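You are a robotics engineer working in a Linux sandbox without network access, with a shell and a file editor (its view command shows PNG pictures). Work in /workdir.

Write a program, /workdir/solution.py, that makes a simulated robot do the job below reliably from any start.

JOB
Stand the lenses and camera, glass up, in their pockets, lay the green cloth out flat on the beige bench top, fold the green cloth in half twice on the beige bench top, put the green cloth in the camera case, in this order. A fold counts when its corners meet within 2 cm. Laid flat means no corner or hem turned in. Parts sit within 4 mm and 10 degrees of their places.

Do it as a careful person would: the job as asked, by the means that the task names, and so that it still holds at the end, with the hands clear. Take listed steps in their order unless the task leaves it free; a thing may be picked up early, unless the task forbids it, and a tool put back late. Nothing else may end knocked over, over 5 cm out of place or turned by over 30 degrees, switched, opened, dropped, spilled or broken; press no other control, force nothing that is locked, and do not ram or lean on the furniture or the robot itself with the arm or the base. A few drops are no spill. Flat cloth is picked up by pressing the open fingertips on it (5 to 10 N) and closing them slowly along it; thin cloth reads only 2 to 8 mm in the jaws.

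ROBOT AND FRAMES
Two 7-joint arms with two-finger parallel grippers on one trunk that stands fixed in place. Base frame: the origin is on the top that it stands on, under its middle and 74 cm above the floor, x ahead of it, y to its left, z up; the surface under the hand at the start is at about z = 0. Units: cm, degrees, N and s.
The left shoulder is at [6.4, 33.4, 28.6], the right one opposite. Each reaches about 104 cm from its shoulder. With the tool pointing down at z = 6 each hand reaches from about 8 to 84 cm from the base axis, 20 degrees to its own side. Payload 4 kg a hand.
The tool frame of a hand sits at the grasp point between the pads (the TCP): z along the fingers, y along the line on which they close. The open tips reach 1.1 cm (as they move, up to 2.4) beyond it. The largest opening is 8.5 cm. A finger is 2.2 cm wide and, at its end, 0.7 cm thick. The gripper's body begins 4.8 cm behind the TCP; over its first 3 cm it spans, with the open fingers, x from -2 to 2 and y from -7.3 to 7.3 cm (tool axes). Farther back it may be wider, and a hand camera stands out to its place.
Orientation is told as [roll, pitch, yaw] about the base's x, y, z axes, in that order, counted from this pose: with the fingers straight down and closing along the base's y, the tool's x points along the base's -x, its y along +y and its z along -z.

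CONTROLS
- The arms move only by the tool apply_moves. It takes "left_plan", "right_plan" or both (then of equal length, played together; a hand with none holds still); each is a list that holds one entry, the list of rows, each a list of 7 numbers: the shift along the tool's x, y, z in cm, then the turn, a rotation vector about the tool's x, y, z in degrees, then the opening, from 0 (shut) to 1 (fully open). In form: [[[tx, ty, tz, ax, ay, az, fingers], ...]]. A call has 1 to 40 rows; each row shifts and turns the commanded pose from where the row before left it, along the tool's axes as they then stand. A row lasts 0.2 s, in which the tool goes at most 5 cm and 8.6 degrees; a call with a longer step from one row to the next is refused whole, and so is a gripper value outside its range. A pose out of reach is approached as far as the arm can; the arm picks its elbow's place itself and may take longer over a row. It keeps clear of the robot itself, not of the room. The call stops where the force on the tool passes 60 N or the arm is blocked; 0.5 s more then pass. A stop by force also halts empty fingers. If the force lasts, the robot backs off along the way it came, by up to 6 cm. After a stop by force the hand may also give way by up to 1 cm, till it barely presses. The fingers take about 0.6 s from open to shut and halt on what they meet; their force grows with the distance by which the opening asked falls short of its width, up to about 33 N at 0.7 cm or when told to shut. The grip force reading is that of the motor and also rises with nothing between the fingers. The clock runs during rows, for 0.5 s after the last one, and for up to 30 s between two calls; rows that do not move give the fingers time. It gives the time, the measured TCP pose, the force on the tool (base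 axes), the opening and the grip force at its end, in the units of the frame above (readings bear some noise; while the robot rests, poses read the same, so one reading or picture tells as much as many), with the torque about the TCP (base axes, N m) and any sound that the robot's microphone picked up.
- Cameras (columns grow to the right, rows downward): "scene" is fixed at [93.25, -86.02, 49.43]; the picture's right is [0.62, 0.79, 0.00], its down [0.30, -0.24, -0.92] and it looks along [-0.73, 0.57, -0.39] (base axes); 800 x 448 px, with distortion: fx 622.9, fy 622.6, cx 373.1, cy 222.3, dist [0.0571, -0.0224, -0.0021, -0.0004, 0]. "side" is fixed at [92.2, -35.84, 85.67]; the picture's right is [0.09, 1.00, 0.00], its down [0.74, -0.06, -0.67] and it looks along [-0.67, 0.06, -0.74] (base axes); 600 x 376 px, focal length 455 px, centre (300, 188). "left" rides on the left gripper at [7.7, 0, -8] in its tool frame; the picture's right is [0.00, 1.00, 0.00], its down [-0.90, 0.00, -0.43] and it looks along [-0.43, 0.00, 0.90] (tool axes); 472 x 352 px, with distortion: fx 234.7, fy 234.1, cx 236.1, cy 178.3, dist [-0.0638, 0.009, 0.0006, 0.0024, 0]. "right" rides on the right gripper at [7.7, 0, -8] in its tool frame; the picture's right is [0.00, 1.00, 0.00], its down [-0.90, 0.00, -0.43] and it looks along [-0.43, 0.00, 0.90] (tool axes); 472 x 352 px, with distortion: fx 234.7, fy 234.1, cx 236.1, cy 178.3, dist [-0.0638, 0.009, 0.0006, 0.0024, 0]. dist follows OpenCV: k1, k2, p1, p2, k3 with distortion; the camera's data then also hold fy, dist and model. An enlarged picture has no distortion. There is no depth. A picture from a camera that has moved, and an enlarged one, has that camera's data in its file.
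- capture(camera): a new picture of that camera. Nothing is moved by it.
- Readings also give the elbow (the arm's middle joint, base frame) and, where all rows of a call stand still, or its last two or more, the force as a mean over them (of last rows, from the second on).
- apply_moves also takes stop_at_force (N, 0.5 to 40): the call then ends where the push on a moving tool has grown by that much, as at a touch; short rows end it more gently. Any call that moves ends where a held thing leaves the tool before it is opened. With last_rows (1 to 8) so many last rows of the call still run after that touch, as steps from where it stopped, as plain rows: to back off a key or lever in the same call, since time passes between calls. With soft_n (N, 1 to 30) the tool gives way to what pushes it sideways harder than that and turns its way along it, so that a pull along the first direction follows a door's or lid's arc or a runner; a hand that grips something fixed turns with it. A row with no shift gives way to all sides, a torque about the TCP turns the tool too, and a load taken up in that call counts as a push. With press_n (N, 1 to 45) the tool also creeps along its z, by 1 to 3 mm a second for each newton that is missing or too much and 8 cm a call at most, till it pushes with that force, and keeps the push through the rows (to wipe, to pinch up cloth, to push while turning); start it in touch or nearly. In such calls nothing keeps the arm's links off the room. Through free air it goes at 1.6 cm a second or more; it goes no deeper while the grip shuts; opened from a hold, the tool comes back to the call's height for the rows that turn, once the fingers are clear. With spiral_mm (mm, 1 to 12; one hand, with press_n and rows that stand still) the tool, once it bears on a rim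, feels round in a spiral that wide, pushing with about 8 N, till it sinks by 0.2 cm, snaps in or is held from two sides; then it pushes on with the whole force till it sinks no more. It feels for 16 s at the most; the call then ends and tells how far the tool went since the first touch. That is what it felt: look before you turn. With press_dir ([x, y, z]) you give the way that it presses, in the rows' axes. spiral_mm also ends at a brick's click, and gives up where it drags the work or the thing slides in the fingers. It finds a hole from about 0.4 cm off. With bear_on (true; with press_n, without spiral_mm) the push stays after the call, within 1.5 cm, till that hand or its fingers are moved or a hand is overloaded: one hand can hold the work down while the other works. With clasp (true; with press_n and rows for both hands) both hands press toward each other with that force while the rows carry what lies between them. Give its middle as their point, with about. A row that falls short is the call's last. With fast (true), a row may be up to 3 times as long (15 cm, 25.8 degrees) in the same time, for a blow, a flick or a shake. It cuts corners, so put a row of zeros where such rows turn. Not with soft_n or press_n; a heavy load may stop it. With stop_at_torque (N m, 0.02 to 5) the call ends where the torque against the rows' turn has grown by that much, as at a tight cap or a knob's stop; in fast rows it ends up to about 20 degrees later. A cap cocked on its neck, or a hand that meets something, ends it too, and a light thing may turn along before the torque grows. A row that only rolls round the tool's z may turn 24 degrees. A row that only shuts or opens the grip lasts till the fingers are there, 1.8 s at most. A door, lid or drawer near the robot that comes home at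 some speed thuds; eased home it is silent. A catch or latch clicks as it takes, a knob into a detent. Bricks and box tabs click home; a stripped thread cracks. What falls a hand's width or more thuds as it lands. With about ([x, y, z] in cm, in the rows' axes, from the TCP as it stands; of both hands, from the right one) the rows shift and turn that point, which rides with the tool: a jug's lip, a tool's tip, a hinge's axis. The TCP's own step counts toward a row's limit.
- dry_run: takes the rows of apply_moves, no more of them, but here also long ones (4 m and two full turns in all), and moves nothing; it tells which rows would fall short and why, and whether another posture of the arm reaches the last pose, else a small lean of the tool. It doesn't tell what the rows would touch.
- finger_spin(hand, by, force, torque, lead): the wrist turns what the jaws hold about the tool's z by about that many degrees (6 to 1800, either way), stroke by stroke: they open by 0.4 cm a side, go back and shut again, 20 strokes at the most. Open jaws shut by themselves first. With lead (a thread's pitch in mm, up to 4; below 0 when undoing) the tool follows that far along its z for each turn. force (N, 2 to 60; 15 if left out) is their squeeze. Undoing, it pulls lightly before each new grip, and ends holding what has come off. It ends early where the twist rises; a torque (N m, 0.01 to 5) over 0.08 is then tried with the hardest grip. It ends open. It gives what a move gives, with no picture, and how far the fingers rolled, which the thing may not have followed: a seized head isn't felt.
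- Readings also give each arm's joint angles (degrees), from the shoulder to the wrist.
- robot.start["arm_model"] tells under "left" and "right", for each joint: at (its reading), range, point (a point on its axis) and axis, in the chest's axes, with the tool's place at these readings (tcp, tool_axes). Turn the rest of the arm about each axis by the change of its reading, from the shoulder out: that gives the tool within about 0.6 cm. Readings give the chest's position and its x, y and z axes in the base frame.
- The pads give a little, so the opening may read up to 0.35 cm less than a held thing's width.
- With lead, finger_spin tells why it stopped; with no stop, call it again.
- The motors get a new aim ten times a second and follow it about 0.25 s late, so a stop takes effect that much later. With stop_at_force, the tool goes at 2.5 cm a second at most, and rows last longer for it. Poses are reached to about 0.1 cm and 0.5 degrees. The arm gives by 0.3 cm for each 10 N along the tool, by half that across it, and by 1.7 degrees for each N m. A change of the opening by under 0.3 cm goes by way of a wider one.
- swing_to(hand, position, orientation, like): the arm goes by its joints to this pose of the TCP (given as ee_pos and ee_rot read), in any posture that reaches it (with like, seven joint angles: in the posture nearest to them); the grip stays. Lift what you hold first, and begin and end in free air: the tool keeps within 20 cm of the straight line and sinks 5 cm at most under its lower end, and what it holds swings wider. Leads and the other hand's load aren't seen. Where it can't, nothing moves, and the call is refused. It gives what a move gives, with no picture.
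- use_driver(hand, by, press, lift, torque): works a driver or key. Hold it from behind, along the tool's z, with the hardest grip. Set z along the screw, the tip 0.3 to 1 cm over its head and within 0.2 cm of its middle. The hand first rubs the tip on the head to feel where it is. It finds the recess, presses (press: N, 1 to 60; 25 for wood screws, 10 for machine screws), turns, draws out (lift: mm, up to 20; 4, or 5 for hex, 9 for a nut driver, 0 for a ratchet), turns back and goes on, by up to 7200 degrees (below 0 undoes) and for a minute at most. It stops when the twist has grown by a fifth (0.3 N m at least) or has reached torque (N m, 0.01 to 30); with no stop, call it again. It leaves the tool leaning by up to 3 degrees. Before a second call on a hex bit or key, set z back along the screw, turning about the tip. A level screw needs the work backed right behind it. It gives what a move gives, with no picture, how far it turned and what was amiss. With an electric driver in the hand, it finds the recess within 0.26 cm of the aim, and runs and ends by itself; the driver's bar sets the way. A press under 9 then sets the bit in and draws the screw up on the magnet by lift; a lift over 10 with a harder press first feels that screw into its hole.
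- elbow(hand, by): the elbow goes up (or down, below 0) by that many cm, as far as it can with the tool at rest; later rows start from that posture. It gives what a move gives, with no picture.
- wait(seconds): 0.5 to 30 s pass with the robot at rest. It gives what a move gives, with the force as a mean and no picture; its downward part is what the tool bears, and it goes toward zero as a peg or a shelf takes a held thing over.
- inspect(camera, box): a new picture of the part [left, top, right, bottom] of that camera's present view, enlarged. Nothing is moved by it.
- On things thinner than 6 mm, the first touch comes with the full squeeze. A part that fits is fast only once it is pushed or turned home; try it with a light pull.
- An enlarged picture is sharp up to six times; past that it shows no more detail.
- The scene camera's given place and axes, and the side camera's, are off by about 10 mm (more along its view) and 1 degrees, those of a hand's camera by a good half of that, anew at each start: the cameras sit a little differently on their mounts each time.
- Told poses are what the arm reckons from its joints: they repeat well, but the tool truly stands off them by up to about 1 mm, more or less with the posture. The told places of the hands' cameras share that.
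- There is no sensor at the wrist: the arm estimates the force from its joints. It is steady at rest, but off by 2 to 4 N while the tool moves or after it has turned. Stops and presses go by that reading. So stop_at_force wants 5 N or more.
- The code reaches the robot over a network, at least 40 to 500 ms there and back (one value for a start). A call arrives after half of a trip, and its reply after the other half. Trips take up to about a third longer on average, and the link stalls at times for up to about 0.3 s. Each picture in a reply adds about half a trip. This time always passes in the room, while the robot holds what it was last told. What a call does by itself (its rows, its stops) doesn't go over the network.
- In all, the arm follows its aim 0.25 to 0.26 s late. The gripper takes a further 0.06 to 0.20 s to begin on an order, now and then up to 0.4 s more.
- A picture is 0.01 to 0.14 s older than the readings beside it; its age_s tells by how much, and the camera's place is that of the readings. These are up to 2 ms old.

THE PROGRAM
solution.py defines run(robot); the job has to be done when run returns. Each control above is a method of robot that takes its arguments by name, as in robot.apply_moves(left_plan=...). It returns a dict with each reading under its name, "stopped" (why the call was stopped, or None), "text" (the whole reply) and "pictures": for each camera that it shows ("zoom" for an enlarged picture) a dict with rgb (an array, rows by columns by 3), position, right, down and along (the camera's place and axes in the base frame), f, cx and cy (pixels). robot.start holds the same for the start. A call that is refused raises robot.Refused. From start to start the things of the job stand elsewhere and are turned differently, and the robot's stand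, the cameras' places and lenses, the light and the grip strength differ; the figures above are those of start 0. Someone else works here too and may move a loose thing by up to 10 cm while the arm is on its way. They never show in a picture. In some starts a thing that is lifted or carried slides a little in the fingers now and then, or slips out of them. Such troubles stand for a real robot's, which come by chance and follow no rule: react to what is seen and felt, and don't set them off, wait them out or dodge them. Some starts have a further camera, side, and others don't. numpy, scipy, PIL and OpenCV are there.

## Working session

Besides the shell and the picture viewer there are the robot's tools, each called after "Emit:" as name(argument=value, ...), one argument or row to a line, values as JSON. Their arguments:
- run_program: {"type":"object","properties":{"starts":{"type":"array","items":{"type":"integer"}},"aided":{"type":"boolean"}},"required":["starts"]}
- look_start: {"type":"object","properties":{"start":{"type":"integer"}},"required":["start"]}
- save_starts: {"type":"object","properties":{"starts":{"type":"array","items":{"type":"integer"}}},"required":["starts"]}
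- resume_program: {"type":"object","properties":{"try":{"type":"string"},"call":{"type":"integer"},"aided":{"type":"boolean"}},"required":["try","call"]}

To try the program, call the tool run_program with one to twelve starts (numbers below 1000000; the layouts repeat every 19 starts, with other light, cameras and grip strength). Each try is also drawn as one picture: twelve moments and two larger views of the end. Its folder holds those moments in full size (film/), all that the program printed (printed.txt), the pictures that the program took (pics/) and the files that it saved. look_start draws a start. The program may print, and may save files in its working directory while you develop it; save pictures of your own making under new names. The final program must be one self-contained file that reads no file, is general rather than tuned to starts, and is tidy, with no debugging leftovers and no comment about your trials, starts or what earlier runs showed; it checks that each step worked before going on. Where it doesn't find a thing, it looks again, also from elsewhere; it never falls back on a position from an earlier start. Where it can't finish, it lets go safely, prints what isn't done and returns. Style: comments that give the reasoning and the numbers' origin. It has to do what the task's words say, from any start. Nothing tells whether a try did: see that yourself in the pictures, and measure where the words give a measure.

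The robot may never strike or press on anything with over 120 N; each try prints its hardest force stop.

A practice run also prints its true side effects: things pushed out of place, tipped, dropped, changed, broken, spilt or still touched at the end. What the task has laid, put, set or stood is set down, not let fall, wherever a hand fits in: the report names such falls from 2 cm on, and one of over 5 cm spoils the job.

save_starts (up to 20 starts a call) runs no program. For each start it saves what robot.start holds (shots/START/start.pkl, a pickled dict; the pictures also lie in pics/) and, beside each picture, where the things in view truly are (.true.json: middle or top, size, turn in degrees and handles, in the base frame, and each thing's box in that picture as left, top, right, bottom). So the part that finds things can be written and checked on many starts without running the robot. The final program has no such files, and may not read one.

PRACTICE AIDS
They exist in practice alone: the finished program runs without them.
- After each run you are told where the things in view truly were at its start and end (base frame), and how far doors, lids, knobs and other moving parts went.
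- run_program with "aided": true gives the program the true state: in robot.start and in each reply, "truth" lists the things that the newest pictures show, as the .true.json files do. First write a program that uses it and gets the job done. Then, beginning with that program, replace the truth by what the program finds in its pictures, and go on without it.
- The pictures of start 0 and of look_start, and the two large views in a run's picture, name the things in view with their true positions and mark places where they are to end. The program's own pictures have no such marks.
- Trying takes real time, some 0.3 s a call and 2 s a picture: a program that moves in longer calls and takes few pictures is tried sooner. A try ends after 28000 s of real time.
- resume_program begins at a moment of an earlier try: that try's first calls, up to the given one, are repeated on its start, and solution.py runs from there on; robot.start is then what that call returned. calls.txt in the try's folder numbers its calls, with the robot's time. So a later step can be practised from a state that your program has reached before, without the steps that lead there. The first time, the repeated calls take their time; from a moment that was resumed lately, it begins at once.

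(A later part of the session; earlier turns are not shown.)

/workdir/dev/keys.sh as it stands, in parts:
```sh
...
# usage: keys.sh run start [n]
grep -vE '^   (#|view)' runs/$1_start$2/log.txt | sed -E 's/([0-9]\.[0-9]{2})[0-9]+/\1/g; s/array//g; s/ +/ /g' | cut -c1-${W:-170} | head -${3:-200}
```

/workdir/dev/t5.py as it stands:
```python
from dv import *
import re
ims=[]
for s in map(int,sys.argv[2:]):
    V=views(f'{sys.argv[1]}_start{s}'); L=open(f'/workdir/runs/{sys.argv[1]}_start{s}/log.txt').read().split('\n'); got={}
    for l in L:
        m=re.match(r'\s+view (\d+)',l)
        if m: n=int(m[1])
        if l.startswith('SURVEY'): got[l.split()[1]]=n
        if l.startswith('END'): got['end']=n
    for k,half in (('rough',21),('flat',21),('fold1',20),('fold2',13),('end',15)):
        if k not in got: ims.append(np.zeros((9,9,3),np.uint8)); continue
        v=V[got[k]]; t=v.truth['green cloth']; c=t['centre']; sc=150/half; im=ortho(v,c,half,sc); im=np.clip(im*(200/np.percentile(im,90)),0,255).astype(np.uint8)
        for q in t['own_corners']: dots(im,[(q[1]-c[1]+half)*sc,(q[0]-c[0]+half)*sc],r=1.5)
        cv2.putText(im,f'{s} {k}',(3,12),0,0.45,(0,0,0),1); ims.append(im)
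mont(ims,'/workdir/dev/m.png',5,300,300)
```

Emit:
run_program(
  starts=[0,1,2,3,4,5,6,7,8,9,10,11],
  aided=true,
)

```text
start 0: the program ran to its end; ended at 454 s after 180 calls; force stops 0; side effects: none; picture: runs/011_start0/film.png
truly, at the start (base frame, cm): silver lens middle [45.5, 8.2, 2.8], turned -157.0 degrees; black lens middle [30.3, 17.3, 2.7], turned -10.0 degrees; gold lens middle [51.9, 5.3, 3.0], turned 37.0 degrees; blue camera middle [50.6, 14.5, 2.0], turned 2.0 degrees; green cloth middle [27.1, -67.5, 1.6], its own corners [[22.1, -74.5, 0.1], [17.9, -68.2, 0.1], [40.0, -69.1, 0.1], [25.5, -75.7, 0.1]], 27% lying open; beige bench top top [16.5, -19.5, 0.0], turned 90.0 degrees; camera case top [39.9, -9.0, 1.3], turned 90.0 degrees; camera kit board middle [36.5, -4.5, 0.5], turned 90.0 degrees; camera case middle [36.5, -9.0, 2.2], turned 90.0 degrees
truly, at the end (base frame, cm): silver lens middle [45.5, 8.2, 2.8], turned -157.0 degrees; black lens middle [30.3, 17.3, 2.7], turned -10.0 degrees; gold lens middle [51.9, 5.3, 3.0], turned 37.0 degrees; blue camera middle [50.6, 14.5, 2.0], turned 2.0 degrees; green cloth middle [34.7, -33.0, 1.5], its own corners [[38.7, -40.6, 0.8], [39.1, -37.2, 0.3], [40.2, -41.1, 0.1], [39.9, -40.4, 1.3]], 15% lying open; beige bench top top [16.5, -19.5, 0.0], turned 90.0 degrees; camera case top [39.9, -9.0, 1.3], turned 90.0 degrees; camera case middle [36.5, -9.0, 2.2], turned 90.0 degrees; camera kit board middle [36.5, -4.5, 0.5], turned 90.0 degrees

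start 1: the program ran to its end; ended at 176 s after 74 calls; force stops 0; side effects: none; picture: runs/011_start1/film.png
truly, at the start (base frame, cm): silver lens middle [51.8, 7.2, 2.8], turned 45.0 degrees; black lens middle [33.1, 8.6, 3.6], turned 64.0 degrees; gold lens middle [43.8, 23.5, 2.1], turned -167.0 degrees; blue camera middle [40.0, 14.5, 2.0], turned 169.0 degrees; green cloth middle [28.1, -77.1, 1.7], its own corners [[29.9, -85.4, 0.1], [19.5, -80.7, 0.2], [36.5, -66.8, 0.1], [33.5, -82.6, 0.1]], 23% lying open; beige bench top top [16.5, -19.5, 0.0], turned 90.0 degrees; camera case top [39.9, -9.0, 1.3], turned 90.0 degrees; camera kit board middle [36.5, -4.5, 0.5], turned 90.0 degrees; camera case middle [36.5, -9.0, 2.2], turned 90.0 degrees
truly, at the end (base frame, cm): silver lens middle [51.8, 7.2, 2.8], turned 45.0 degrees; black lens middle [33.1, 8.6, 3.6], turned 64.0 degrees; gold lens middle [43.8, 23.5, 2.1], turned -167.0 degrees; blue camera middle [40.0, 14.5, 2.0], turned 169.0 degrees; green cloth middle [44.5, -35.7, 1.8], its own corners [[49.4, -32.9, 0.1], [39.7, -37.4, 0.1], [47.2, -41.1, 0.5], [40.3, -30.0, 0.1]], 23% lying open; beige bench top top [16.5, -19.5, 0.0], turned 90.0 degrees; camera case top [39.9, -9.0, 1.3], turned 90.0 degrees; camera kit board middle [36.5, -4.5, 0.5], turned 90.0 degrees; camera case middle [36.5, -9.0, 2.2], turned 90.0 degrees

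start 2: the program ran to its end; ended at 190 s after 70 calls; force stops 0; side effects: none; picture: runs/011_start2/film.png
truly, at the start (base frame, cm): silver lens middle [42.5, 14.3, 1.9], turned -89.0 degrees; black lens middle [38.0, 8.0, 3.6], turned -99.0 degrees; gold lens middle [54.9, 10.7, 2.1], turned 26.0 degrees; blue camera middle [34.6, 19.2, 2.0], turned 90.0 degrees; green cloth middle [24.6, -73.0, 1.5], its own corners [[24.4, -80.4, 0.1], [15.1, -78.6, 0.1], [33.2, -68.0, 0.1], [28.7, -79.7, 0.2]], 25% lying open; camera case top [39.9, -9.0, 1.3], turned 90.0 degrees; camera kit board middle [36.5, -4.5, 0.5], turned 90.0 degrees; camera case middle [36.5, -9.0, 2.2], turned 90.0 degrees
truly, at the end (base frame, cm): silver lens middle [42.5, 14.3, 1.9], turned -89.0 degrees; black lens middle [38.0, 8.0, 3.6], turned -99.0 degrees; gold lens middle [54.9, 10.7, 2.1], turned 26.0 degrees; blue camera middle [34.6, 19.2, 2.0], turned 90.0 degrees; green cloth middle [41.8, -36.4, 2.2], its own corners [[42.8, -34.3, 0.0], [45.4, -31.1, 6.0], [46.7, -36.0, 1.4], [39.3, -32.6, 0.1]], 17% lying open; beige bench top top [16.5, -19.5, 0.0], turned 90.0 degrees; camera case top [39.9, -9.0, 1.3], turned 90.0 degrees; camera kit board middle [36.5, -4.5, 0.5], turned 90.0 degrees; camera case middle [36.5, -9.0, 2.2], turned 90.0 degrees

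start 3: the program ran to its end; ended at 202 s after 88 calls; force stops 0; side effects: none; picture: runs/011_start3/film.png
truly, at the start (base frame, cm): silver lens middle [53.9, 49.9, 1.9], turned -162.0 degrees; black lens middle [36.7, 40.5, 3.6], turned -156.0 degrees; gold lens middle [31.6, 35.6, 3.0], turned 71.0 degrees; blue camera middle [42.8, 44.6, 2.4], turned -61.0 degrees; green cloth middle [23.2, -37.6, 2.0], its own corners [[19.7, -47.1, 0.1], [14.1, -37.3, 0.2], [32.0, -37.2, 0.1], [25.2, -44.0, 0.1]], 22% lying open; beige bench top top [16.5, 10.5, 0.0], turned 90.0 degrees; camera case top [39.9, 21.0, 1.3], turned 90.0 degrees; camera kit board middle [36.5, 25.5, 0.5], turned 90.0 degrees; camera case middle [36.5, 21.0, 2.2], turned 90.0 degrees
truly, at the end (base frame, cm): silver lens middle [53.9, 49.9, 1.9], turned -162.0 degrees; black lens middle [36.7, 40.5, 3.6], turned -156.0 degrees; gold lens middle [31.6, 35.6, 3.0], turned 71.0 degrees; blue camera middle [42.8, 44.6, 2.4], turned -61.0 degrees; green cloth middle [30.0, -41.1, 0.5], its own corners [[23.3, -60.4, 1.9], [46.9, -39.8, 0.1], [22.3, -18.0, 2.1], [44.0, -44.4, 0.1]], 47% lying open; beige bench top top [16.5, 10.5, 0.0], turned 90.0 degrees; camera case top [39.9, 21.0, 1.3], turned 90.0 degrees; camera case middle [36.5, 21.0, 2.2], turned 90.0 degrees; camera kit board middle [36.5, 25.5, 0.5], turned 90.0 degrees

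start 4: the program ran to its end; ended at 259 s after 107 calls; force stops 0; side effects: none; picture: runs/011_start4/film.png
truly, at the start (base frame, cm): silver lens middle [51.7, 13.4, 2.4], turned 142.0 degrees; black lens middle [29.2, 6.0, 3.6], turned -3.0 degrees; gold lens middle [33.8, 15.3, 1.1], turned -179.0 degrees; blue camera middle [26.1, 21.8, 2.0], turned -97.0 degrees; green cloth middle [26.1, -71.9, 1.7], its own corners [[26.2, -82.3, 0.1], [17.0, -76.5, 0.1], [33.8, -69.0, 0.1], [29.9, -76.2, 0.2]], 22% lying open; beige bench top top [16.5, -19.5, 0.0], turned 90.0 degrees; camera case top [39.9, -9.0, 1.3], turned 90.0 degrees; camera kit board middle [36.5, -4.5, 0.5], turned 90.0 degrees; camera case middle [36.5, -9.0, 2.2], turned 90.0 degrees
truly, at the end (base frame, cm): silver lens middle [51.7, 13.4, 2.4], turned 142.0 degrees; black lens middle [29.2, 6.0, 3.6], turned -3.0 degrees; gold lens middle [33.8, 15.3, 1.1], turned -179.0 degrees; blue camera middle [26.1, 21.8, 2.0], turned -97.0 degrees; green cloth middle [30.1, -46.3, 0.3], its own corners [[24.0, -21.4, 0.6], [49.4, -45.4, 0.8], [25.2, -70.8, 0.1], [40.9, -48.2, 0.1]], 64% lying open; beige bench top top [16.5, -19.5, 0.0], turned 90.0 degrees; camera case top [39.9, -9.0, 1.3], turned 90.0 degrees; camera kit board middle [36.5, -4.5, 0.5], turned 90.0 degrees; camera case middle [36.5, -9.0, 2.2], turned 90.0 degrees

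start 5: the program ran to its end; ended at 388 s after 173 calls; force stops 0; side effects: none; picture: runs/011_start5/film.png
truly, at the start (base frame, cm): silver lens middle [45.8, 10.8, 2.8], turned 53.0 degrees; black lens middle [27.7, 6.5, 3.6], turned -69.0 degrees; gold lens middle [54.3, 6.0, 2.1], turned 79.0 degrees; blue camera middle [29.8, 21.2, 2.0], turned 48.0 degrees; green cloth middle [21.8, -78.6, 2.0], its own corners [[21.3, -86.5, 0.1], [12.6, -82.6, 1.3], [27.6, -73.3, 0.3], [23.7, -85.7, 0.1]], 19% lying open; beige bench top top [16.5, -19.5, 0.0], turned 90.0 degrees; camera case top [39.9, -9.0, 1.3], turned 90.0 degrees; camera kit board middle [36.5, -4.5, 0.5], turned 90.0 degrees; camera case middle [36.5, -9.0, 2.2], turned 90.0 degrees
truly, at the end (base frame, cm): silver lens middle [45.8, 10.8, 2.8], turned 53.0 degrees; black lens middle [27.7, 6.5, 3.6], turned -69.0 degrees; gold lens middle [54.3, 6.0, 2.1], turned 79.0 degrees; blue camera middle [29.8, 21.2, 2.0], turned 48.0 degrees; green cloth middle [52.7, -9.0, -0.7], its own corners [[60.3, -13.8, -16.9], [57.9, -4.8, -10.3], [41.8, -9.5, 1.4], [53.9, -14.5, 0.1]], 22% lying open; beige bench top top [16.5, -19.5, 0.0], turned 90.0 degrees; camera case top [39.9, -9.0, 1.3], turned 90.0 degrees; camera case middle [36.5, -9.0, 2.2], turned 90.0 degrees; camera kit board middle [36.5, -4.5, 0.5], turned 90.0 degrees

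start 6: the program ran to its end; ended at 388 s after 163 calls; force stops 0; side effects: none; picture: runs/011_start6/film.png
truly, at the start (base frame, cm): silver lens middle [44.6, 14.4, 1.9], turned 19.0 degrees; black lens middle [51.6, 14.8, 1.4], turned -175.0 degrees; gold lens middle [33.3, 14.7, 1.1], turned -179.0 degrees; blue camera middle [55.5, 5.9, 2.0], turned 180.0 degrees; green cloth middle [28.1, -74.6, 1.9], its own corners [[26.9, -81.3, 0.1], [18.8, -74.3, 0.1], [39.7, -71.5, 0.1], [30.5, -81.5, 0.2]], 22% lying open; beige bench top top [16.5, -19.5, 0.0], turned 90.0 degrees; camera case top [39.9, -9.0, 1.3], turned 90.0 degrees; camera kit board middle [36.5, -4.5, 0.5], turned 90.0 degrees; camera case middle [36.5, -9.0, 2.2], turned 90.0 degrees
truly, at the end (base frame, cm): silver lens middle [44.6, 14.4, 1.9], turned 19.0 degrees; black lens middle [51.6, 14.8, 1.4], turned -175.0 degrees; gold lens middle [33.3, 14.7, 1.1], turned -179.0 degrees; blue camera middle [55.5, 5.9, 2.0], turned 180.0 degrees; green cloth middle [40.7, -9.2, 1.5], its own corners [[48.8, -17.6, 2.1], [48.8, -17.8, 2.0], [49.1, -18.1, 1.4], [48.9, -17.4, 1.4]], 26% lying open; beige bench top top [16.5, -19.5, 0.0], turned 90.0 degrees; camera case top [39.9, -9.0, 1.3], turned 90.0 degrees; camera case middle [36.5, -9.0, 2.2], turned 90.0 degrees; camera kit board middle [36.5, -4.5, 0.5], turned 90.0 degrees

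start 7: the program ran to its end; ended at 373 s after 150 calls; force stops 0; side effects: none; picture: runs/011_start7/film.png
truly, at the start (base frame, cm): silver lens middle [48.7, 40.1, 2.8], turned -154.0 degrees; black lens middle [21.4, 36.6, 3.6], turned -179.0 degrees; gold lens middle [40.2, 41.5, 3.0], turned -92.0 degrees; blue camera middle [35.6, 39.5, 2.9], turned -159.0 degrees; green cloth middle [28.6, -42.7, 1.8], its own corners [[27.4, -50.4, 0.1], [19.3, -44.1, 0.3], [39.7, -37.8, 0.1], [30.5, -50.1, 0.2]], 26% lying open; beige bench top top [16.5, 10.5, 0.0], turned 90.0 degrees; camera case top [39.9, 21.0, 1.3], turned 90.0 degrees; camera kit board middle [36.5, 25.5, 0.5], turned 90.0 degrees; camera case middle [36.5, 21.0, 2.2], turned 90.0 degrees
truly, at the end (base frame, cm): silver lens middle [48.7, 40.1, 2.8], turned -154.0 degrees; black lens middle [21.4, 36.6, 3.6], turned -179.0 degrees; gold lens middle [40.2, 41.5, 3.0], turned -92.0 degrees; blue camera middle [35.6, 39.5, 2.9], turned -159.0 degrees; green cloth middle [42.4, 20.8, 2.5], its own corners [[47.5, 11.0, 1.4], [49.5, 12.6, 1.4], [51.4, 20.5, 3.2], [51.1, 21.8, 1.4]], 20% lying open; beige bench top top [16.5, 10.5, 0.0], turned 90.0 degrees; camera case top [39.9, 21.0, 1.3], turned 90.0 degrees; camera case middle [36.5, 21.0, 2.2], turned 90.0 degrees; camera kit board middle [36.5, 25.5, 0.5], turned 90.0 degrees

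start 8: the program ran to its end; ended at 228 s after 88 calls; force stops 0; side effects: backdrop is still touched; picture: runs/011_start8/film.png
truly, at the start (base frame, cm): silver lens middle [35.2, 43.5, 2.4], turned -64.0 degrees; black lens middle [25.1, 37.3, 3.6], turned 90.0 degrees; gold lens middle [32.8, 35.4, 3.0], turned 102.0 degrees; blue camera middle [42.6, 45.4, 1.5], turned -87.0 degrees; green cloth middle [22.5, -44.7, 1.7], its own corners [[17.2, -51.1, 0.1], [12.2, -42.0, 0.1], [34.4, -44.4, 0.1], [21.1, -51.2, 2.8]], 24% lying open; beige bench top top [16.5, 10.5, 0.0], turned 90.0 degrees; camera case top [39.9, 21.0, 1.3], turned 90.0 degrees; camera kit board middle [36.5, 25.5, 0.5], turned 90.0 degrees; camera case middle [36.5, 21.0, 2.2], turned 90.0 degrees
truly, at the end (base frame, cm): silver lens middle [35.2, 43.5, 2.4], turned -64.0 degrees; black lens middle [25.1, 37.3, 3.6], turned 90.0 degrees; gold lens middle [32.8, 35.4, 3.0], turned 102.0 degrees; blue camera middle [42.6, 45.4, 1.5], turned -87.0 degrees; green cloth middle [46.3, 13.0, 22.2], its own corners [[52.5, 8.6, 37.8], [49.2, 16.8, 11.8], [42.5, 15.9, 6.8], [49.4, 16.5, 13.1]], 9% lying open; beige bench top top [16.5, 10.5, 0.0], turned 90.0 degrees; camera case top [39.9, 21.0, 1.3], turned 90.0 degrees; camera case middle [36.5, 21.0, 2.2], turned 90.0 degrees; camera kit board middle [36.5, 25.5, 0.5], turned 90.0 degrees

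start 9: the program ran to its end; ended at 193 s after 72 calls; force stops 0; side effects: none; picture: runs/011_start9/film.png
truly, at the start (base frame, cm): silver lens middle [40.1, 47.8, 1.9], turned 0.0 degrees; black lens middle [35.3, 44.7, 1.4], turned 0.0 degrees; gold lens middle [36.4, 54.1, 2.1], turned 20.0 degrees; blue camera middle [55.5, 36.3, 2.4], turned -109.0 degrees; green cloth middle [24.8, -38.3, 1.6], its own corners [[21.4, -46.1, 0.1], [14.0, -38.5, 1.0], [39.0, -30.8, 0.1], [25.1, -45.9, 0.3]], 28% lying open; beige bench top top [16.5, 10.5, 0.0], turned 90.0 degrees; camera case top [39.9, 21.0, 1.3], turned 90.0 degrees; camera case middle [36.5, 21.0, 2.2], turned 90.0 degrees; camera kit board middle [36.5, 25.5, 0.5], turned 90.0 degrees
truly, at the end (base frame, cm): silver lens middle [40.1, 47.8, 1.9], turned 0.0 degrees; black lens middle [35.3, 44.7, 1.4], turned 0.0 degrees; gold lens middle [36.4, 54.1, 2.1], turned 20.0 degrees; blue camera middle [55.5, 36.3, 2.4], turned -109.0 degrees; green cloth middle [37.9, -29.7, 2.7], its own corners [[41.1, -34.4, 3.1], [32.0, -31.6, 0.2], [43.0, -28.9, 0.1], [48.6, -33.1, 0.1]], 15% lying open; beige bench top top [16.5, 10.5, 0.0], turned 90.0 degrees; camera case top [39.9, 21.0, 1.3], turned 90.0 degrees; camera case middle [36.5, 21.0, 2.2], turned 90.0 degrees; camera kit board middle [36.5, 25.5, 0.5], turned 90.0 degrees

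start 10: the program ran to its end; ended at 225 s after 94 calls; force stops 0; side effects: none; picture: runs/011_start10/film.png
truly, at the start (base frame, cm): silver lens middle [47.6, 13.6, 2.4], turned -94.0 degrees; black lens middle [38.4, 7.1, 3.6], turned 174.0 degrees; gold lens middle [52.4, 10.8, 3.0], turned -122.0 degrees; blue camera middle [33.6, 14.6, 2.4], turned -169.0 degrees; green cloth middle [24.9, -75.2, 1.8], its own corners [[23.6, -84.9, 0.1], [15.5, -78.7, 0.1], [34.7, -73.0, 0.1], [26.4, -82.2, 0.2]], 24% lying open; beige bench top top [16.5, -19.5, 0.0], turned 90.0 degrees; camera case top [39.9, -9.0, 1.3], turned 90.0 degrees; camera kit board middle [36.5, -4.5, 0.5], turned 90.0 degrees; camera case middle [36.5, -9.0, 2.2], turned 90.0 degrees
truly, at the end (base frame, cm): silver lens middle [47.6, 13.6, 2.4], turned -94.0 degrees; black lens middle [38.4, 7.1, 3.6], turned 174.0 degrees; gold lens middle [52.4, 10.8, 3.0], turned -122.0 degrees; blue camera middle [33.6, 14.6, 2.4], turned -169.0 degrees; green cloth middle [46.0, -58.2, 0.1], its own corners [[53.6, -58.0, 0.1], [58.4, -60.8, -10.9], [55.4, -58.0, 0.2], [22.1, -56.2, 0.7]], 39% lying open; beige bench top top [16.5, -19.5, 0.0], turned 90.0 degrees; camera case top [39.9, -9.0, 1.3], turned 90.0 degrees; camera kit board middle [36.5, -4.5, 0.5], turned 90.0 degrees; camera case middle [36.5, -9.0, 2.2], turned 90.0 degrees

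start 11: the program ran to its end; ended at 172 s after 72 calls; force stops 0; side effects: none; picture: runs/011_start11/film.png
truly, at the start (base frame, cm): silver lens middle [39.0, 8.5, 2.8], turned 85.0 degrees; black lens middle [25.1, 7.3, 3.6], turned 90.0 degrees; gold lens middle [48.8, 11.4, 3.0], turned -37.0 degrees; blue camera middle [28.1, 22.4, 2.0], turned -46.0 degrees; green cloth middle [27.0, -72.6, 2.0], its own corners [[26.6, -82.1, 0.1], [17.3, -76.5, 0.1], [34.3, -68.1, 0.1], [28.7, -77.9, 1.4]], 24% lying open; beige bench top top [16.5, -19.5, 0.0], turned 90.0 degrees; camera case top [39.9, -9.0, 1.3], turned 90.0 degrees; camera kit board middle [36.5, -4.5, 0.5], turned 90.0 degrees; camera case middle [36.5, -9.0, 2.2], turned 90.0 degrees
truly, at the end (base frame, cm): silver lens middle [39.0, 8.5, 2.8], turned 85.0 degrees; black lens middle [25.1, 7.3, 3.6], turned 90.0 degrees; gold lens middle [48.8, 11.4, 3.0], turned -37.0 degrees; blue camera middle [28.1, 22.4, 2.0], turned -46.0 degrees; green cloth middle [37.8, -38.0, 2.2], its own corners [[38.0, -42.8, 1.8], [43.4, -33.4, 0.3], [41.4, -33.4, 0.2], [42.2, -40.1, 2.4]], 19% lying open; beige bench top top [16.5, -19.5, 0.0], turned 90.0 degrees; camera case top [39.9, -9.0, 1.3], turned 90.0 degrees; camera kit board middle [36.5, -4.5, 0.5], turned 90.0 degrees; camera case middle [36.5, -9.0, 2.2], turned 90.0 degrees
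```

```bash
cd /workdir; for s in 0 1 2 3 4 5 6 7 8 9 10 11; do echo "== $s"; grep -E '^(VARIANT|Looking|SURVEY|tail|apex|stretched|EXC|END|[a-zA-Z]*Error|Trouble|__main__|solution)' runs/011_start$s/log.txt | sed -E 's/([0-9]\.[0-9])[0-9]+/\1/g; s/array//g; s/np.float64//g; s/ +/ /g' | cut -c1-130; done
```

```text
== 0
SURVEY heap area 337 [[16.8, -64.2], [16.0, -77.8], [43.6, -66.9], [45.1, -63.7]] gaps [0.3 2.6 1.0 1.3] sides [13.6 29.6 3.4 28.3
VARIANT 2.0 1.8 3.0 a 4 2
tail Tip(place=([ 48.8, -33.1, 0. ]), inward=(-100.6), angle=(63.0))
stretched 39.1
apex Tip(place=([ 45.7, -47.7, 0. ]), inward=(182.1), angle=(110.6)) 31.5
Looking again the lowest point wasn't the next corner
SURVEY trouble area 610 [[20.4, -22.9], [20.8, -65.4], [19.9, -65.4], [46.2, -48.0]] gaps [1.3 0.7 0.1 0.4] sides [42.5 0.8 31.5 3
tail Tip(place=([ 45.1, -34.0, 0. ]), inward=(-101.0), angle=(83.2))
stretched 39.2
apex Tip(place=([ 44.6, -50.2, 0. ]), inward=(180.1), angle=(107.6)) 32.5
stretched 33.0
SURVEY rough area 1163 [[18.4, -28.1], [20.7, -60.8], [56.1, -57.1], [49.4, -22.2]] gaps [0.4 1.0 0.2 0.4] sides [32.7 35.6 35.4 3
SURVEY flat area 1240 [[19.0, -23.1], [20.7, -57.7], [55.8, -56.0], [53.8, -19.9]] gaps [0.2 0.0 0.6 0.4] sides [34.6 35.1 36.1 34
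SURVEY fold1 area 632 [[37.8, -22.9], [20.3, -53.6], [35.9, -62.9], [53.8, -31.4]] gaps [0.4 0.3 0.2 0.3] sides [35.3 18.1 36.2 18
SURVEY fold2 area 179 [[24.6, -32.2], [35.8, -40.7], [44.9, -40.7], [38.8, -22.4]] gaps [1.0 0.2 3.4 1.5] sides [14.0 9.0 19.2 17.
EXC Traceback (most recent call last):
== 1
SURVEY heap area 291 [[29.2, -61.9], [19.0, -82.0], [27.5, -92.9], [35.7, -62.1]] gaps [2.3 0.8 3.4 0.6] sides [22.5 13.8 31.8 6.4
VARIANT 2.5 3.0 3.0 a 6 4
tail Tip(place=([ 45.1, -39.0, 0. ]), inward=(239.6), angle=(116.7))
Looking again the right hand fell short of its aim
SURVEY trouble area 287 [[34.5, -16.9], [27.6, -33.5], [45.1, -43.7], [48.1, -29.2]] gaps [4.5 0.8 1.2 0.2] sides [17.9 20.2 14.8 
tail Tip(place=([ 42.5, -37.1, 0. ]), inward=(-84.3), angle=(137.4))
Looking again the right hand fell short of its aim
SURVEY trouble area 291 [[41.0, -24.4], [30.9, -38.9], [56.7, -40.6], [59.8, -38.5]] gaps [0.5 1.0 0.7 2.1] sides [17.7 25.9 3.7 2
== 2
SURVEY heap area 323 [[34.9, -58.2], [15.5, -80.5], [24.8, -87.8], [35.8, -60.1]] gaps [2.2 0.0 3.0 0.7] sides [29.5 11.8 29.8 2.1
VARIANT 3.0 1.8 4.0 c 4 2
tail Tip(place=([ 47.1, -40.2, 0. ]), inward=(-96.4), angle=(120.8))
Looking again the right hand fell short of its aim
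SURVEY trouble area 226 [[43.4, -20.2], [32.4, -34.4], [40.8, -44.3], [49.1, -28.9]] gaps [1.5 0.7 1.7 0.6] sides [17.9 12.9 17.5 
tail Tip(place=([ 45.1, -40.8, 0. ]), inward=(237.0), angle=(127.2))
Looking again the right hand fell short of its aim
SURVEY trouble area 214 [[34.3, -28.8], [35.7, -42.1], [50.4, -49.9], [47.5, -30.5]] gaps [1.7 0.6 3.6 1.2] sides [13.3 16.6 19.5 
== 3
SURVEY heap area 278 [[12.9, -39.3], [13.4, -50.3], [38.8, -30.8], [37.5, -28.0]] gaps [0.2 2.7 2.2 2.0] sides [10.9 32.0 3.0 27.1
VARIANT 2.0 3.0 4.0 b 5 3
tail Tip(place=([ 47.6, -35.9, 0. ]), inward=(-116.7), angle=(124.1))
Looking again the right hand fell short of its aim
SURVEY trouble area 247 [[26.7, -25.2], [28.8, -39.4], [43.4, -39.1], [38.3, -19.4]] gaps [1.0 1.4 0.7 1.0] sides [14.3 14.5 20.3 
tail Tip(place=([ 50.2, -22.3, 0. ]), inward=(-114.8), angle=(86.1))
stretched 39.2
apex Tip(place=([ 46.8, -39.8, 0. ]), inward=(180.2), angle=(109.5)) 31.4
Looking again the lowest point wasn't the next corner
SURVEY trouble area 594 [[22.0, -16.4], [14.4, -65.3], [43.5, -45.2], [46.8, -39.4]] gaps [0.9 8.3 0.2 0.1] sides [49.5 35.3 6.7 3
== 4
SURVEY heap area 276 [[28.6, -59.4], [17.6, -77.9], [23.0, -86.3], [38.5, -60.3]] gaps [1.3 0.1 1.7 1.5] sides [21.5 9.9 30.2 9.9 
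VARIANT 2.5 1.8 3.0 a 4 4
tail Tip(place=([ 44.0, -39.6, 0. ]), inward=(-80.6), angle=(100.1))
stretched 31.6
apex Tip(place=([ 49.7, -47.5, 0. ]), inward=(167.8), angle=(105.4)) 34.3
stretched 32.4
SURVEY rough area 815 [[20.0, -25.3], [19.7, -60.4], [49.6, -52.8], [35.8, -21.0]] gaps [0.1 0.1 0.1 0.2] sides [35.1 30.9 34.6 16
tail Tip(place=([ 37.7, -32.8, 0. ]), inward=(-114.3), angle=(100.5))
stretched 39.3
apex Tip(place=([ 49.3, -45.5, 0. ]), inward=(181.9), angle=(118.4)) 32.8
Looking again the lowest point wasn't the next corner
SURVEY trouble area 793 [[21.7, -19.6], [19.9, -66.1], [24.8, -71.5], [50.3, -45.7]] gaps [2.9 0.4 0.9 0.9] sides [46.5 7.2 36.3 3
== 5
SURVEY heap area 236 [[27.6, -63.1], [12.8, -82.2], [17.6, -93.6], [28.1, -66.1]] gaps [3.3 0.2 3.0 0.9] sides [24.1 12.3 29.4 3.0
VARIANT 3.0 3.0 3.0 c 4 3
tail Tip(place=([ 38.9, -30.7, 0. ]), inward=(-86.4), angle=(96.5))
stretched 39.1
apex Tip(place=([ 48.1, -45.2, 0. ]), inward=(183.9), angle=(102.2)) 31.6
stretched 31.5
SURVEY rough area 1047 [[15.3, -24.0], [20.8, -59.5], [52.1, -56.8], [45.7, -22.1]] gaps [1.5 0.7 0.2 0.2] sides [35.9 31.4 35.3 3
SURVEY flat area 1242 [[19.7, -23.1], [19.4, -57.9], [54.7, -58.8], [55.2, -22.8]] gaps [0.7 0.5 1.0 0.7] sides [34.8 35.3 35.9 35
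SURVEY fold1 area 640 [[37.7, -23.4], [20.0, -54.0], [35.4, -62.9], [53.6, -31.7]] gaps [0.4 0.2 0.1 0.6] sides [35.4 17.8 36.1 17
SURVEY fold2 area 202 [[28.0, -34.9], [28.9, -38.7], [46.8, -39.4], [34.5, -19.5]] gaps [0.3 0.9 2.7 3.5] sides [ 3.8 17.8 23.3 16
END
== 6
SURVEY heap area 277 [[16.0, -76.1], [25.2, -89.1], [43.4, -66.5], [31.5, -63.6]] gaps [2.7 3.7 1.5 0.7] sides [15.9 29.0 12.2 19.
VARIANT 2.0 1.8 4.0 a 6 2
tail Tip(place=([ 45.8, -38.6, 0. ]), inward=(220.9), angle=(96.6))
stretched 39.1
apex Tip(place=([ 45.3, -49.7, 0. ]), inward=(172.3), angle=(100.5)) 32.7
stretched 32.9
SURVEY rough area 1264 [[19.4, -24.3], [20.3, -59.7], [56.0, -59.3], [54.9, -23.8]] gaps [0.5 0.3 0.2 0.4] sides [35.4 35.7 35.5 3
SURVEY flat area 1243 [[21.2, -21.7], [20.5, -56.4], [55.3, -58.2], [56.9, -22.6]] gaps [0.5 0.0 0.2 0.3] sides [34.6 34.9 35.6 35
SURVEY fold1 area 640 [[38.4, -22.7], [19.9, -52.8], [35.1, -62.5], [53.9, -31.6]] gaps [0.5 0.3 0.2 0.3] sides [35.2 18.0 36.1 17
SURVEY fold2 area 334 [[32.8, -24.1], [33.0, -42.1], [51.4, -41.7], [51.2, -23.0]] gaps [0.1 0.2 0.4 0.2] sides [17.9 18.4 18.7 18
END
== 7
SURVEY heap area 329 [[17.3, -46.7], [23.5, -58.0], [39.2, -43.8], [40.8, -30.4]] gaps [1.1 3.5 0.0 0.5] sides [12.9 21.1 13.5 28.
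VARIANT 2.5 3.0 4.0 b 7 1
tail Tip(place=([ 40.3, -32.0, 0. ]), inward=(-105.4), angle=(96.9))
stretched 39.2
apex Tip(place=([ 43.2, -45.7, 0. ]), inward=(169.4), angle=(100.2)) 33.1
stretched 32.1
SURVEY rough area 1262 [[17.5, -18.5], [19.0, -53.8], [54.8, -52.6], [53.2, -16.9]] gaps [0.3 1.1 0.1 0.3] sides [35.2 35.8 35.7 3
SURVEY flat area 1251 [[19.0, -15.7], [20.1, -50.4], [55.1, -50.5], [54.9, -14.6]] gaps [0.7 0.3 1.0 0.3] sides [34.7 34.9 35.9 35
SURVEY fold1 area 645 [[36.7, -17.3], [36.3, -52.7], [54.2, -53.2], [54.9, -16.9]] gaps [0.4 0.1 0.3 0.3] sides [35.3 17.9 36.3 18
SURVEY fold2 area 339 [[33.4, -18.9], [33.7, -36.5], [52.2, -35.4], [50.5, -16.2]] gaps [0.1 0.1 0.1 0.5 ] sides [17.6 18.5 19.3 1
END
== 8
SURVEY heap area 313 [[11.6, -43.3], [12.1, -55.7], [38.5, -39.3], [32.5, -34.5]] gaps [0.3 2.1 0.6 1.2] sides [12.4 31.0 7.6 22.6
VARIANT 3.0 1.8 3.0 c 4 4
tail Tip(place=([ 46.1, -32. , 0. ]), inward=(-103.9), angle=(97.1))
stretched 39.2
apex Tip(place=([ 46.9, -41.3, 0. ]), inward=(183.8), angle=(110.5)) 32.3
Looking again the lowest point wasn't the next corner
SURVEY trouble area 606 [[21.8, -17.5], [19.2, -62.6], [21.9, -63.5], [47.2, -41.3]] gaps [0.8 3.3 3.0 0.3] sides [45.1 2.8 33.6 3
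tail Tip(place=([ 40.3, -30.8, 0. ]), inward=(-100.6), angle=(129.8))
Looking again the right hand fell short of its aim
EXC Traceback (most recent call last):
== 9
SURVEY heap area 357 [[13.2, -42.1], [17.3, -53.5], [39.6, -27.5], [38.8, -24.6]] gaps [0.2 4.7 1.2 1.3] sides [12.1 34.2 3.0 30.9
VARIANT 2.0 3.0 3.0 a 5 1
tail Tip(place=([ 45.9, -28.3, 0. ]), inward=(-58.6), angle=(102.3))
Looking again the right hand fell short of its aim
SURVEY trouble area 218 [[38.6, -17.2], [33.8, -26.6], [51.4, -31.2], [50.6, -23.3]] gaps [1.6 0.6 0.0 0.2] sides [10.6 18.1 7.8 1
tail Tip(place=([ 39.0, -28.5, 0. ]), inward=(-90.1), angle=(116.1))
Looking again the right hand fell short of its aim
SURVEY trouble area 201 [[27.5, -24.1], [27.3, -25.2], [41.1, -38.8], [51.4, -31.9]] gaps [0.9 0.6 0.7 3.2] sides [ 1.1 19.3 12.3 
== 10
SURVEY heap area 292 [[26.7, -63.7], [15.1, -79.3], [20.6, -92.4], [40.0, -68.2]] gaps [1.1 0.2 5.2 1.1] sides [19.4 14.2 31.0 14.
VARIANT 2.5 1.8 4.0 b 4 2
tail Tip(place=([ 44.1, -40. , 0. ]), inward=(-104.7), angle=(118.8))
Looking again the right hand fell short of its aim
SURVEY trouble area 247 [[30.9, -23.2], [39.6, -42.6], [50.1, -40.9], [48.6, -27.5]] gaps [1.1 0.5 2.6 0.8] sides [21.2 10.6 13.5 
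tail Tip(place=([ 43.2, -28.7 , 0. ]), inward=(-80.6), angle=(93.3))
stretched 39.0
apex Tip(place=([ 46.3, -41.8, 0. ]), inward=(193.7), angle=(105.6)) 28.0
stretched 32.2
SURVEY rough area 473 [[19.9, -58.0], [17.7, -57.2], [58.9, -70.6], [57.9, -45.8]] gaps [1.6 3.8 0.5 2.2] sides [ 2.2 43.2 24.7 39
== 11
SURVEY heap area 305 [[30.2, -59.1], [18.5, -79.1], [23.2, -86.0], [38.2, -61.3]] gaps [0.6 0.0 1.2 0.7 ] sides [23.1 8.3 28.9 8.3
VARIANT 3.0 3.0 4.0 a 3 3
tail Tip(place=([ 48.2, -42.0, 0. ]), inward=(-112.7), angle=(121.3))
Looking again the right hand fell short of its aim
SURVEY trouble area 215 [[33.4, -14.8], [32.0, -40.8], [46.9, -37.8], [39.2, -18.9]] gaps [3.0 0.9 1.2 1.1] sides [26.0 15.1 20.4 
tail Tip(place=([ 39.6, -35.2, 0. ]), inward=(-91.7), angle=(103.6))
Looking again the right hand fell short of its aim
SURVEY trouble area 253 [[26.1, -39.5], [32.7, -48.7], [44.3, -43.1], [45.2, -31.8]] gaps [1.1 1.2 0.1 0.3] sides [11.3 12.8 11.3 
```

```bash
cd /workdir && export OMP_NUM_THREADS=1; python3 dev/t5.py 011 0 5 6 7; for s in 0 5 6 7; do echo == $s; grep -B1 -E '^(SURVEY (flat|fold)|END)' runs/011_start$s/log.txt | grep CLOTH | cut -c1-200; done; sed -n '/^tail/,/^SURVEY/p' runs/011_start1/log.txt | head -8 | cut -c1-200
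```

```text
== 0
CLOTH [[20.8, -57.7, 0.6], [55.3, -55.4, 0.1], [54.0, -20.6, 0.8], [19.8, -24.0, 1.7]] 1.7 0.97 
CLOTH [[35.6, -62.8, 0.4], [35.7, -61.6, 0.2], [53.5, -31.7, 0.3], [53.3, -32.2, 0.1]] 1.2 0.51 
CLOTH [[38.7, -40.6, 0.8], [39.1, -37.2, 0.3], [40.2, -41.1, 0.1], [39.9, -40.4, 1.3]] 6.1 0.15 
== 5
CLOTH [[54.7, -23.5, 0.9], [21.1, -24.4, 1.9], [20.9, -58.0, 1.2], [54.4, -57.8, 0.1]] 1.9 0.97 
CLOTH [[52.9, -31.8, 0.9], [53.2, -32.4, 0.1], [35.3, -63.0, 0.1], [36.1, -61.8, 0.2]] 1.2 0.51 
CLOTH [[44.8, -37.5, 0.8], [41.6, -31.6, 0.1], [29.3, -31.6, 0.1], [34.7, -31.9, 0.1]] 6.8 0.15 
CLOTH [[60.3, -13.8, -16.9], [57.9, -4.8, -10.3], [41.8, -9.5, 1.4], [53.9, -14.5, 0.1]] 4.7 0.22 
== 6
CLOTH [[56.7, -22.9, 0.4], [21.1, -22.3, 0.1], [21.0, -56.7, 0.6], [55.4, -58.0, 0.1]] 1.4 0.97 
CLOTH [[53.6, -31.9, 0.3], [53.6, -32.4, 0.3], [34.8, -62.3, 1.0], [35.6, -62.0, 0.8]] 1.0 0.51 
CLOTH [[51.0, -41.3, 0.7], [51.1, -41.2, 0.6], [51.3, -41.2, 0.1], [49.4, -41.8, 0.1]] 1.7 0.26 
CLOTH [[48.8, -17.6, 2.1], [48.8, -17.8, 2.0], [49.1, -18.1, 1.4], [48.9, -17.4, 1.4]] 2.5 0.26 
== 7
CLOTH [[54.6, -15.1, 1.0], [20.2, -17.1, 1.7], [20.4, -50.7, 0.9], [54.6, -49.5, 0.1]] 1.7 0.98 
CLOTH [[54.6, -17.5, 1.0], [54.6, -18.1, 0.1], [53.8, -53.4, 0.2], [53.7, -51.7, 0.2]] 1.7 0.5 
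CLOTH [[51.4, -34.3, 1.4], [51.7, -33.7, 0.4], [52.3, -35.1, 0.4], [50.6, -34.9, 0.5]] 3.3 0.26 
CLOTH [[47.5, 11.0, 1.4], [49.5, 12.6, 1.4], [51.4, 20.5, 3.2], [51.1, 21.8, 1.4]] 5.7 0.2 
tail Tip(place=array([ 45.15, -39.09,   0.  ]), inward=np.float64(239.6119245952756), angle=np.float64(116.76493411409581))
   #46 110s/334 apply r [ 43.19 -25.36  48.65] F[ 2. -2. -2.] w0.15 g35 el[ 12. -34.  70.] 
Looking again the right hand fell short of its aim
   #47 114s/362 apply r [ 39.92 -35.33  30.69] F[ 4. -3. -8.] w0.15 g35 el[ 11. -35.  70.] stopped in row 13 (left hand): the arm was blocked (hand on the other arm); the commanded pose is now the mea
   #48 115s/374 apply r [ 40.11 -35.79  30.82] F[  5. -10.  -2.] w4.08 g0 el[ 11. -35.  70.]  stops so far: 1
   #49 117s/377 apply r [ 37.46 -35.33  39.83] F[ 3. -2. -2.] w4.05 g0 el[  7. -34.  71.]  stops so far: 1
   #50 122s/383 apply l [39.83  8.51 29.96] F[-3.  2. -1.] w8.48 g0 el[14. 25. 69.]  stops so far: 1
   #51 126s/388 apply r [ 22.53 -75.96  37.09] F[ 2. -2. -2.] w8.52 g0 el[ 12. -45.  69.]  stops so far: 1
```

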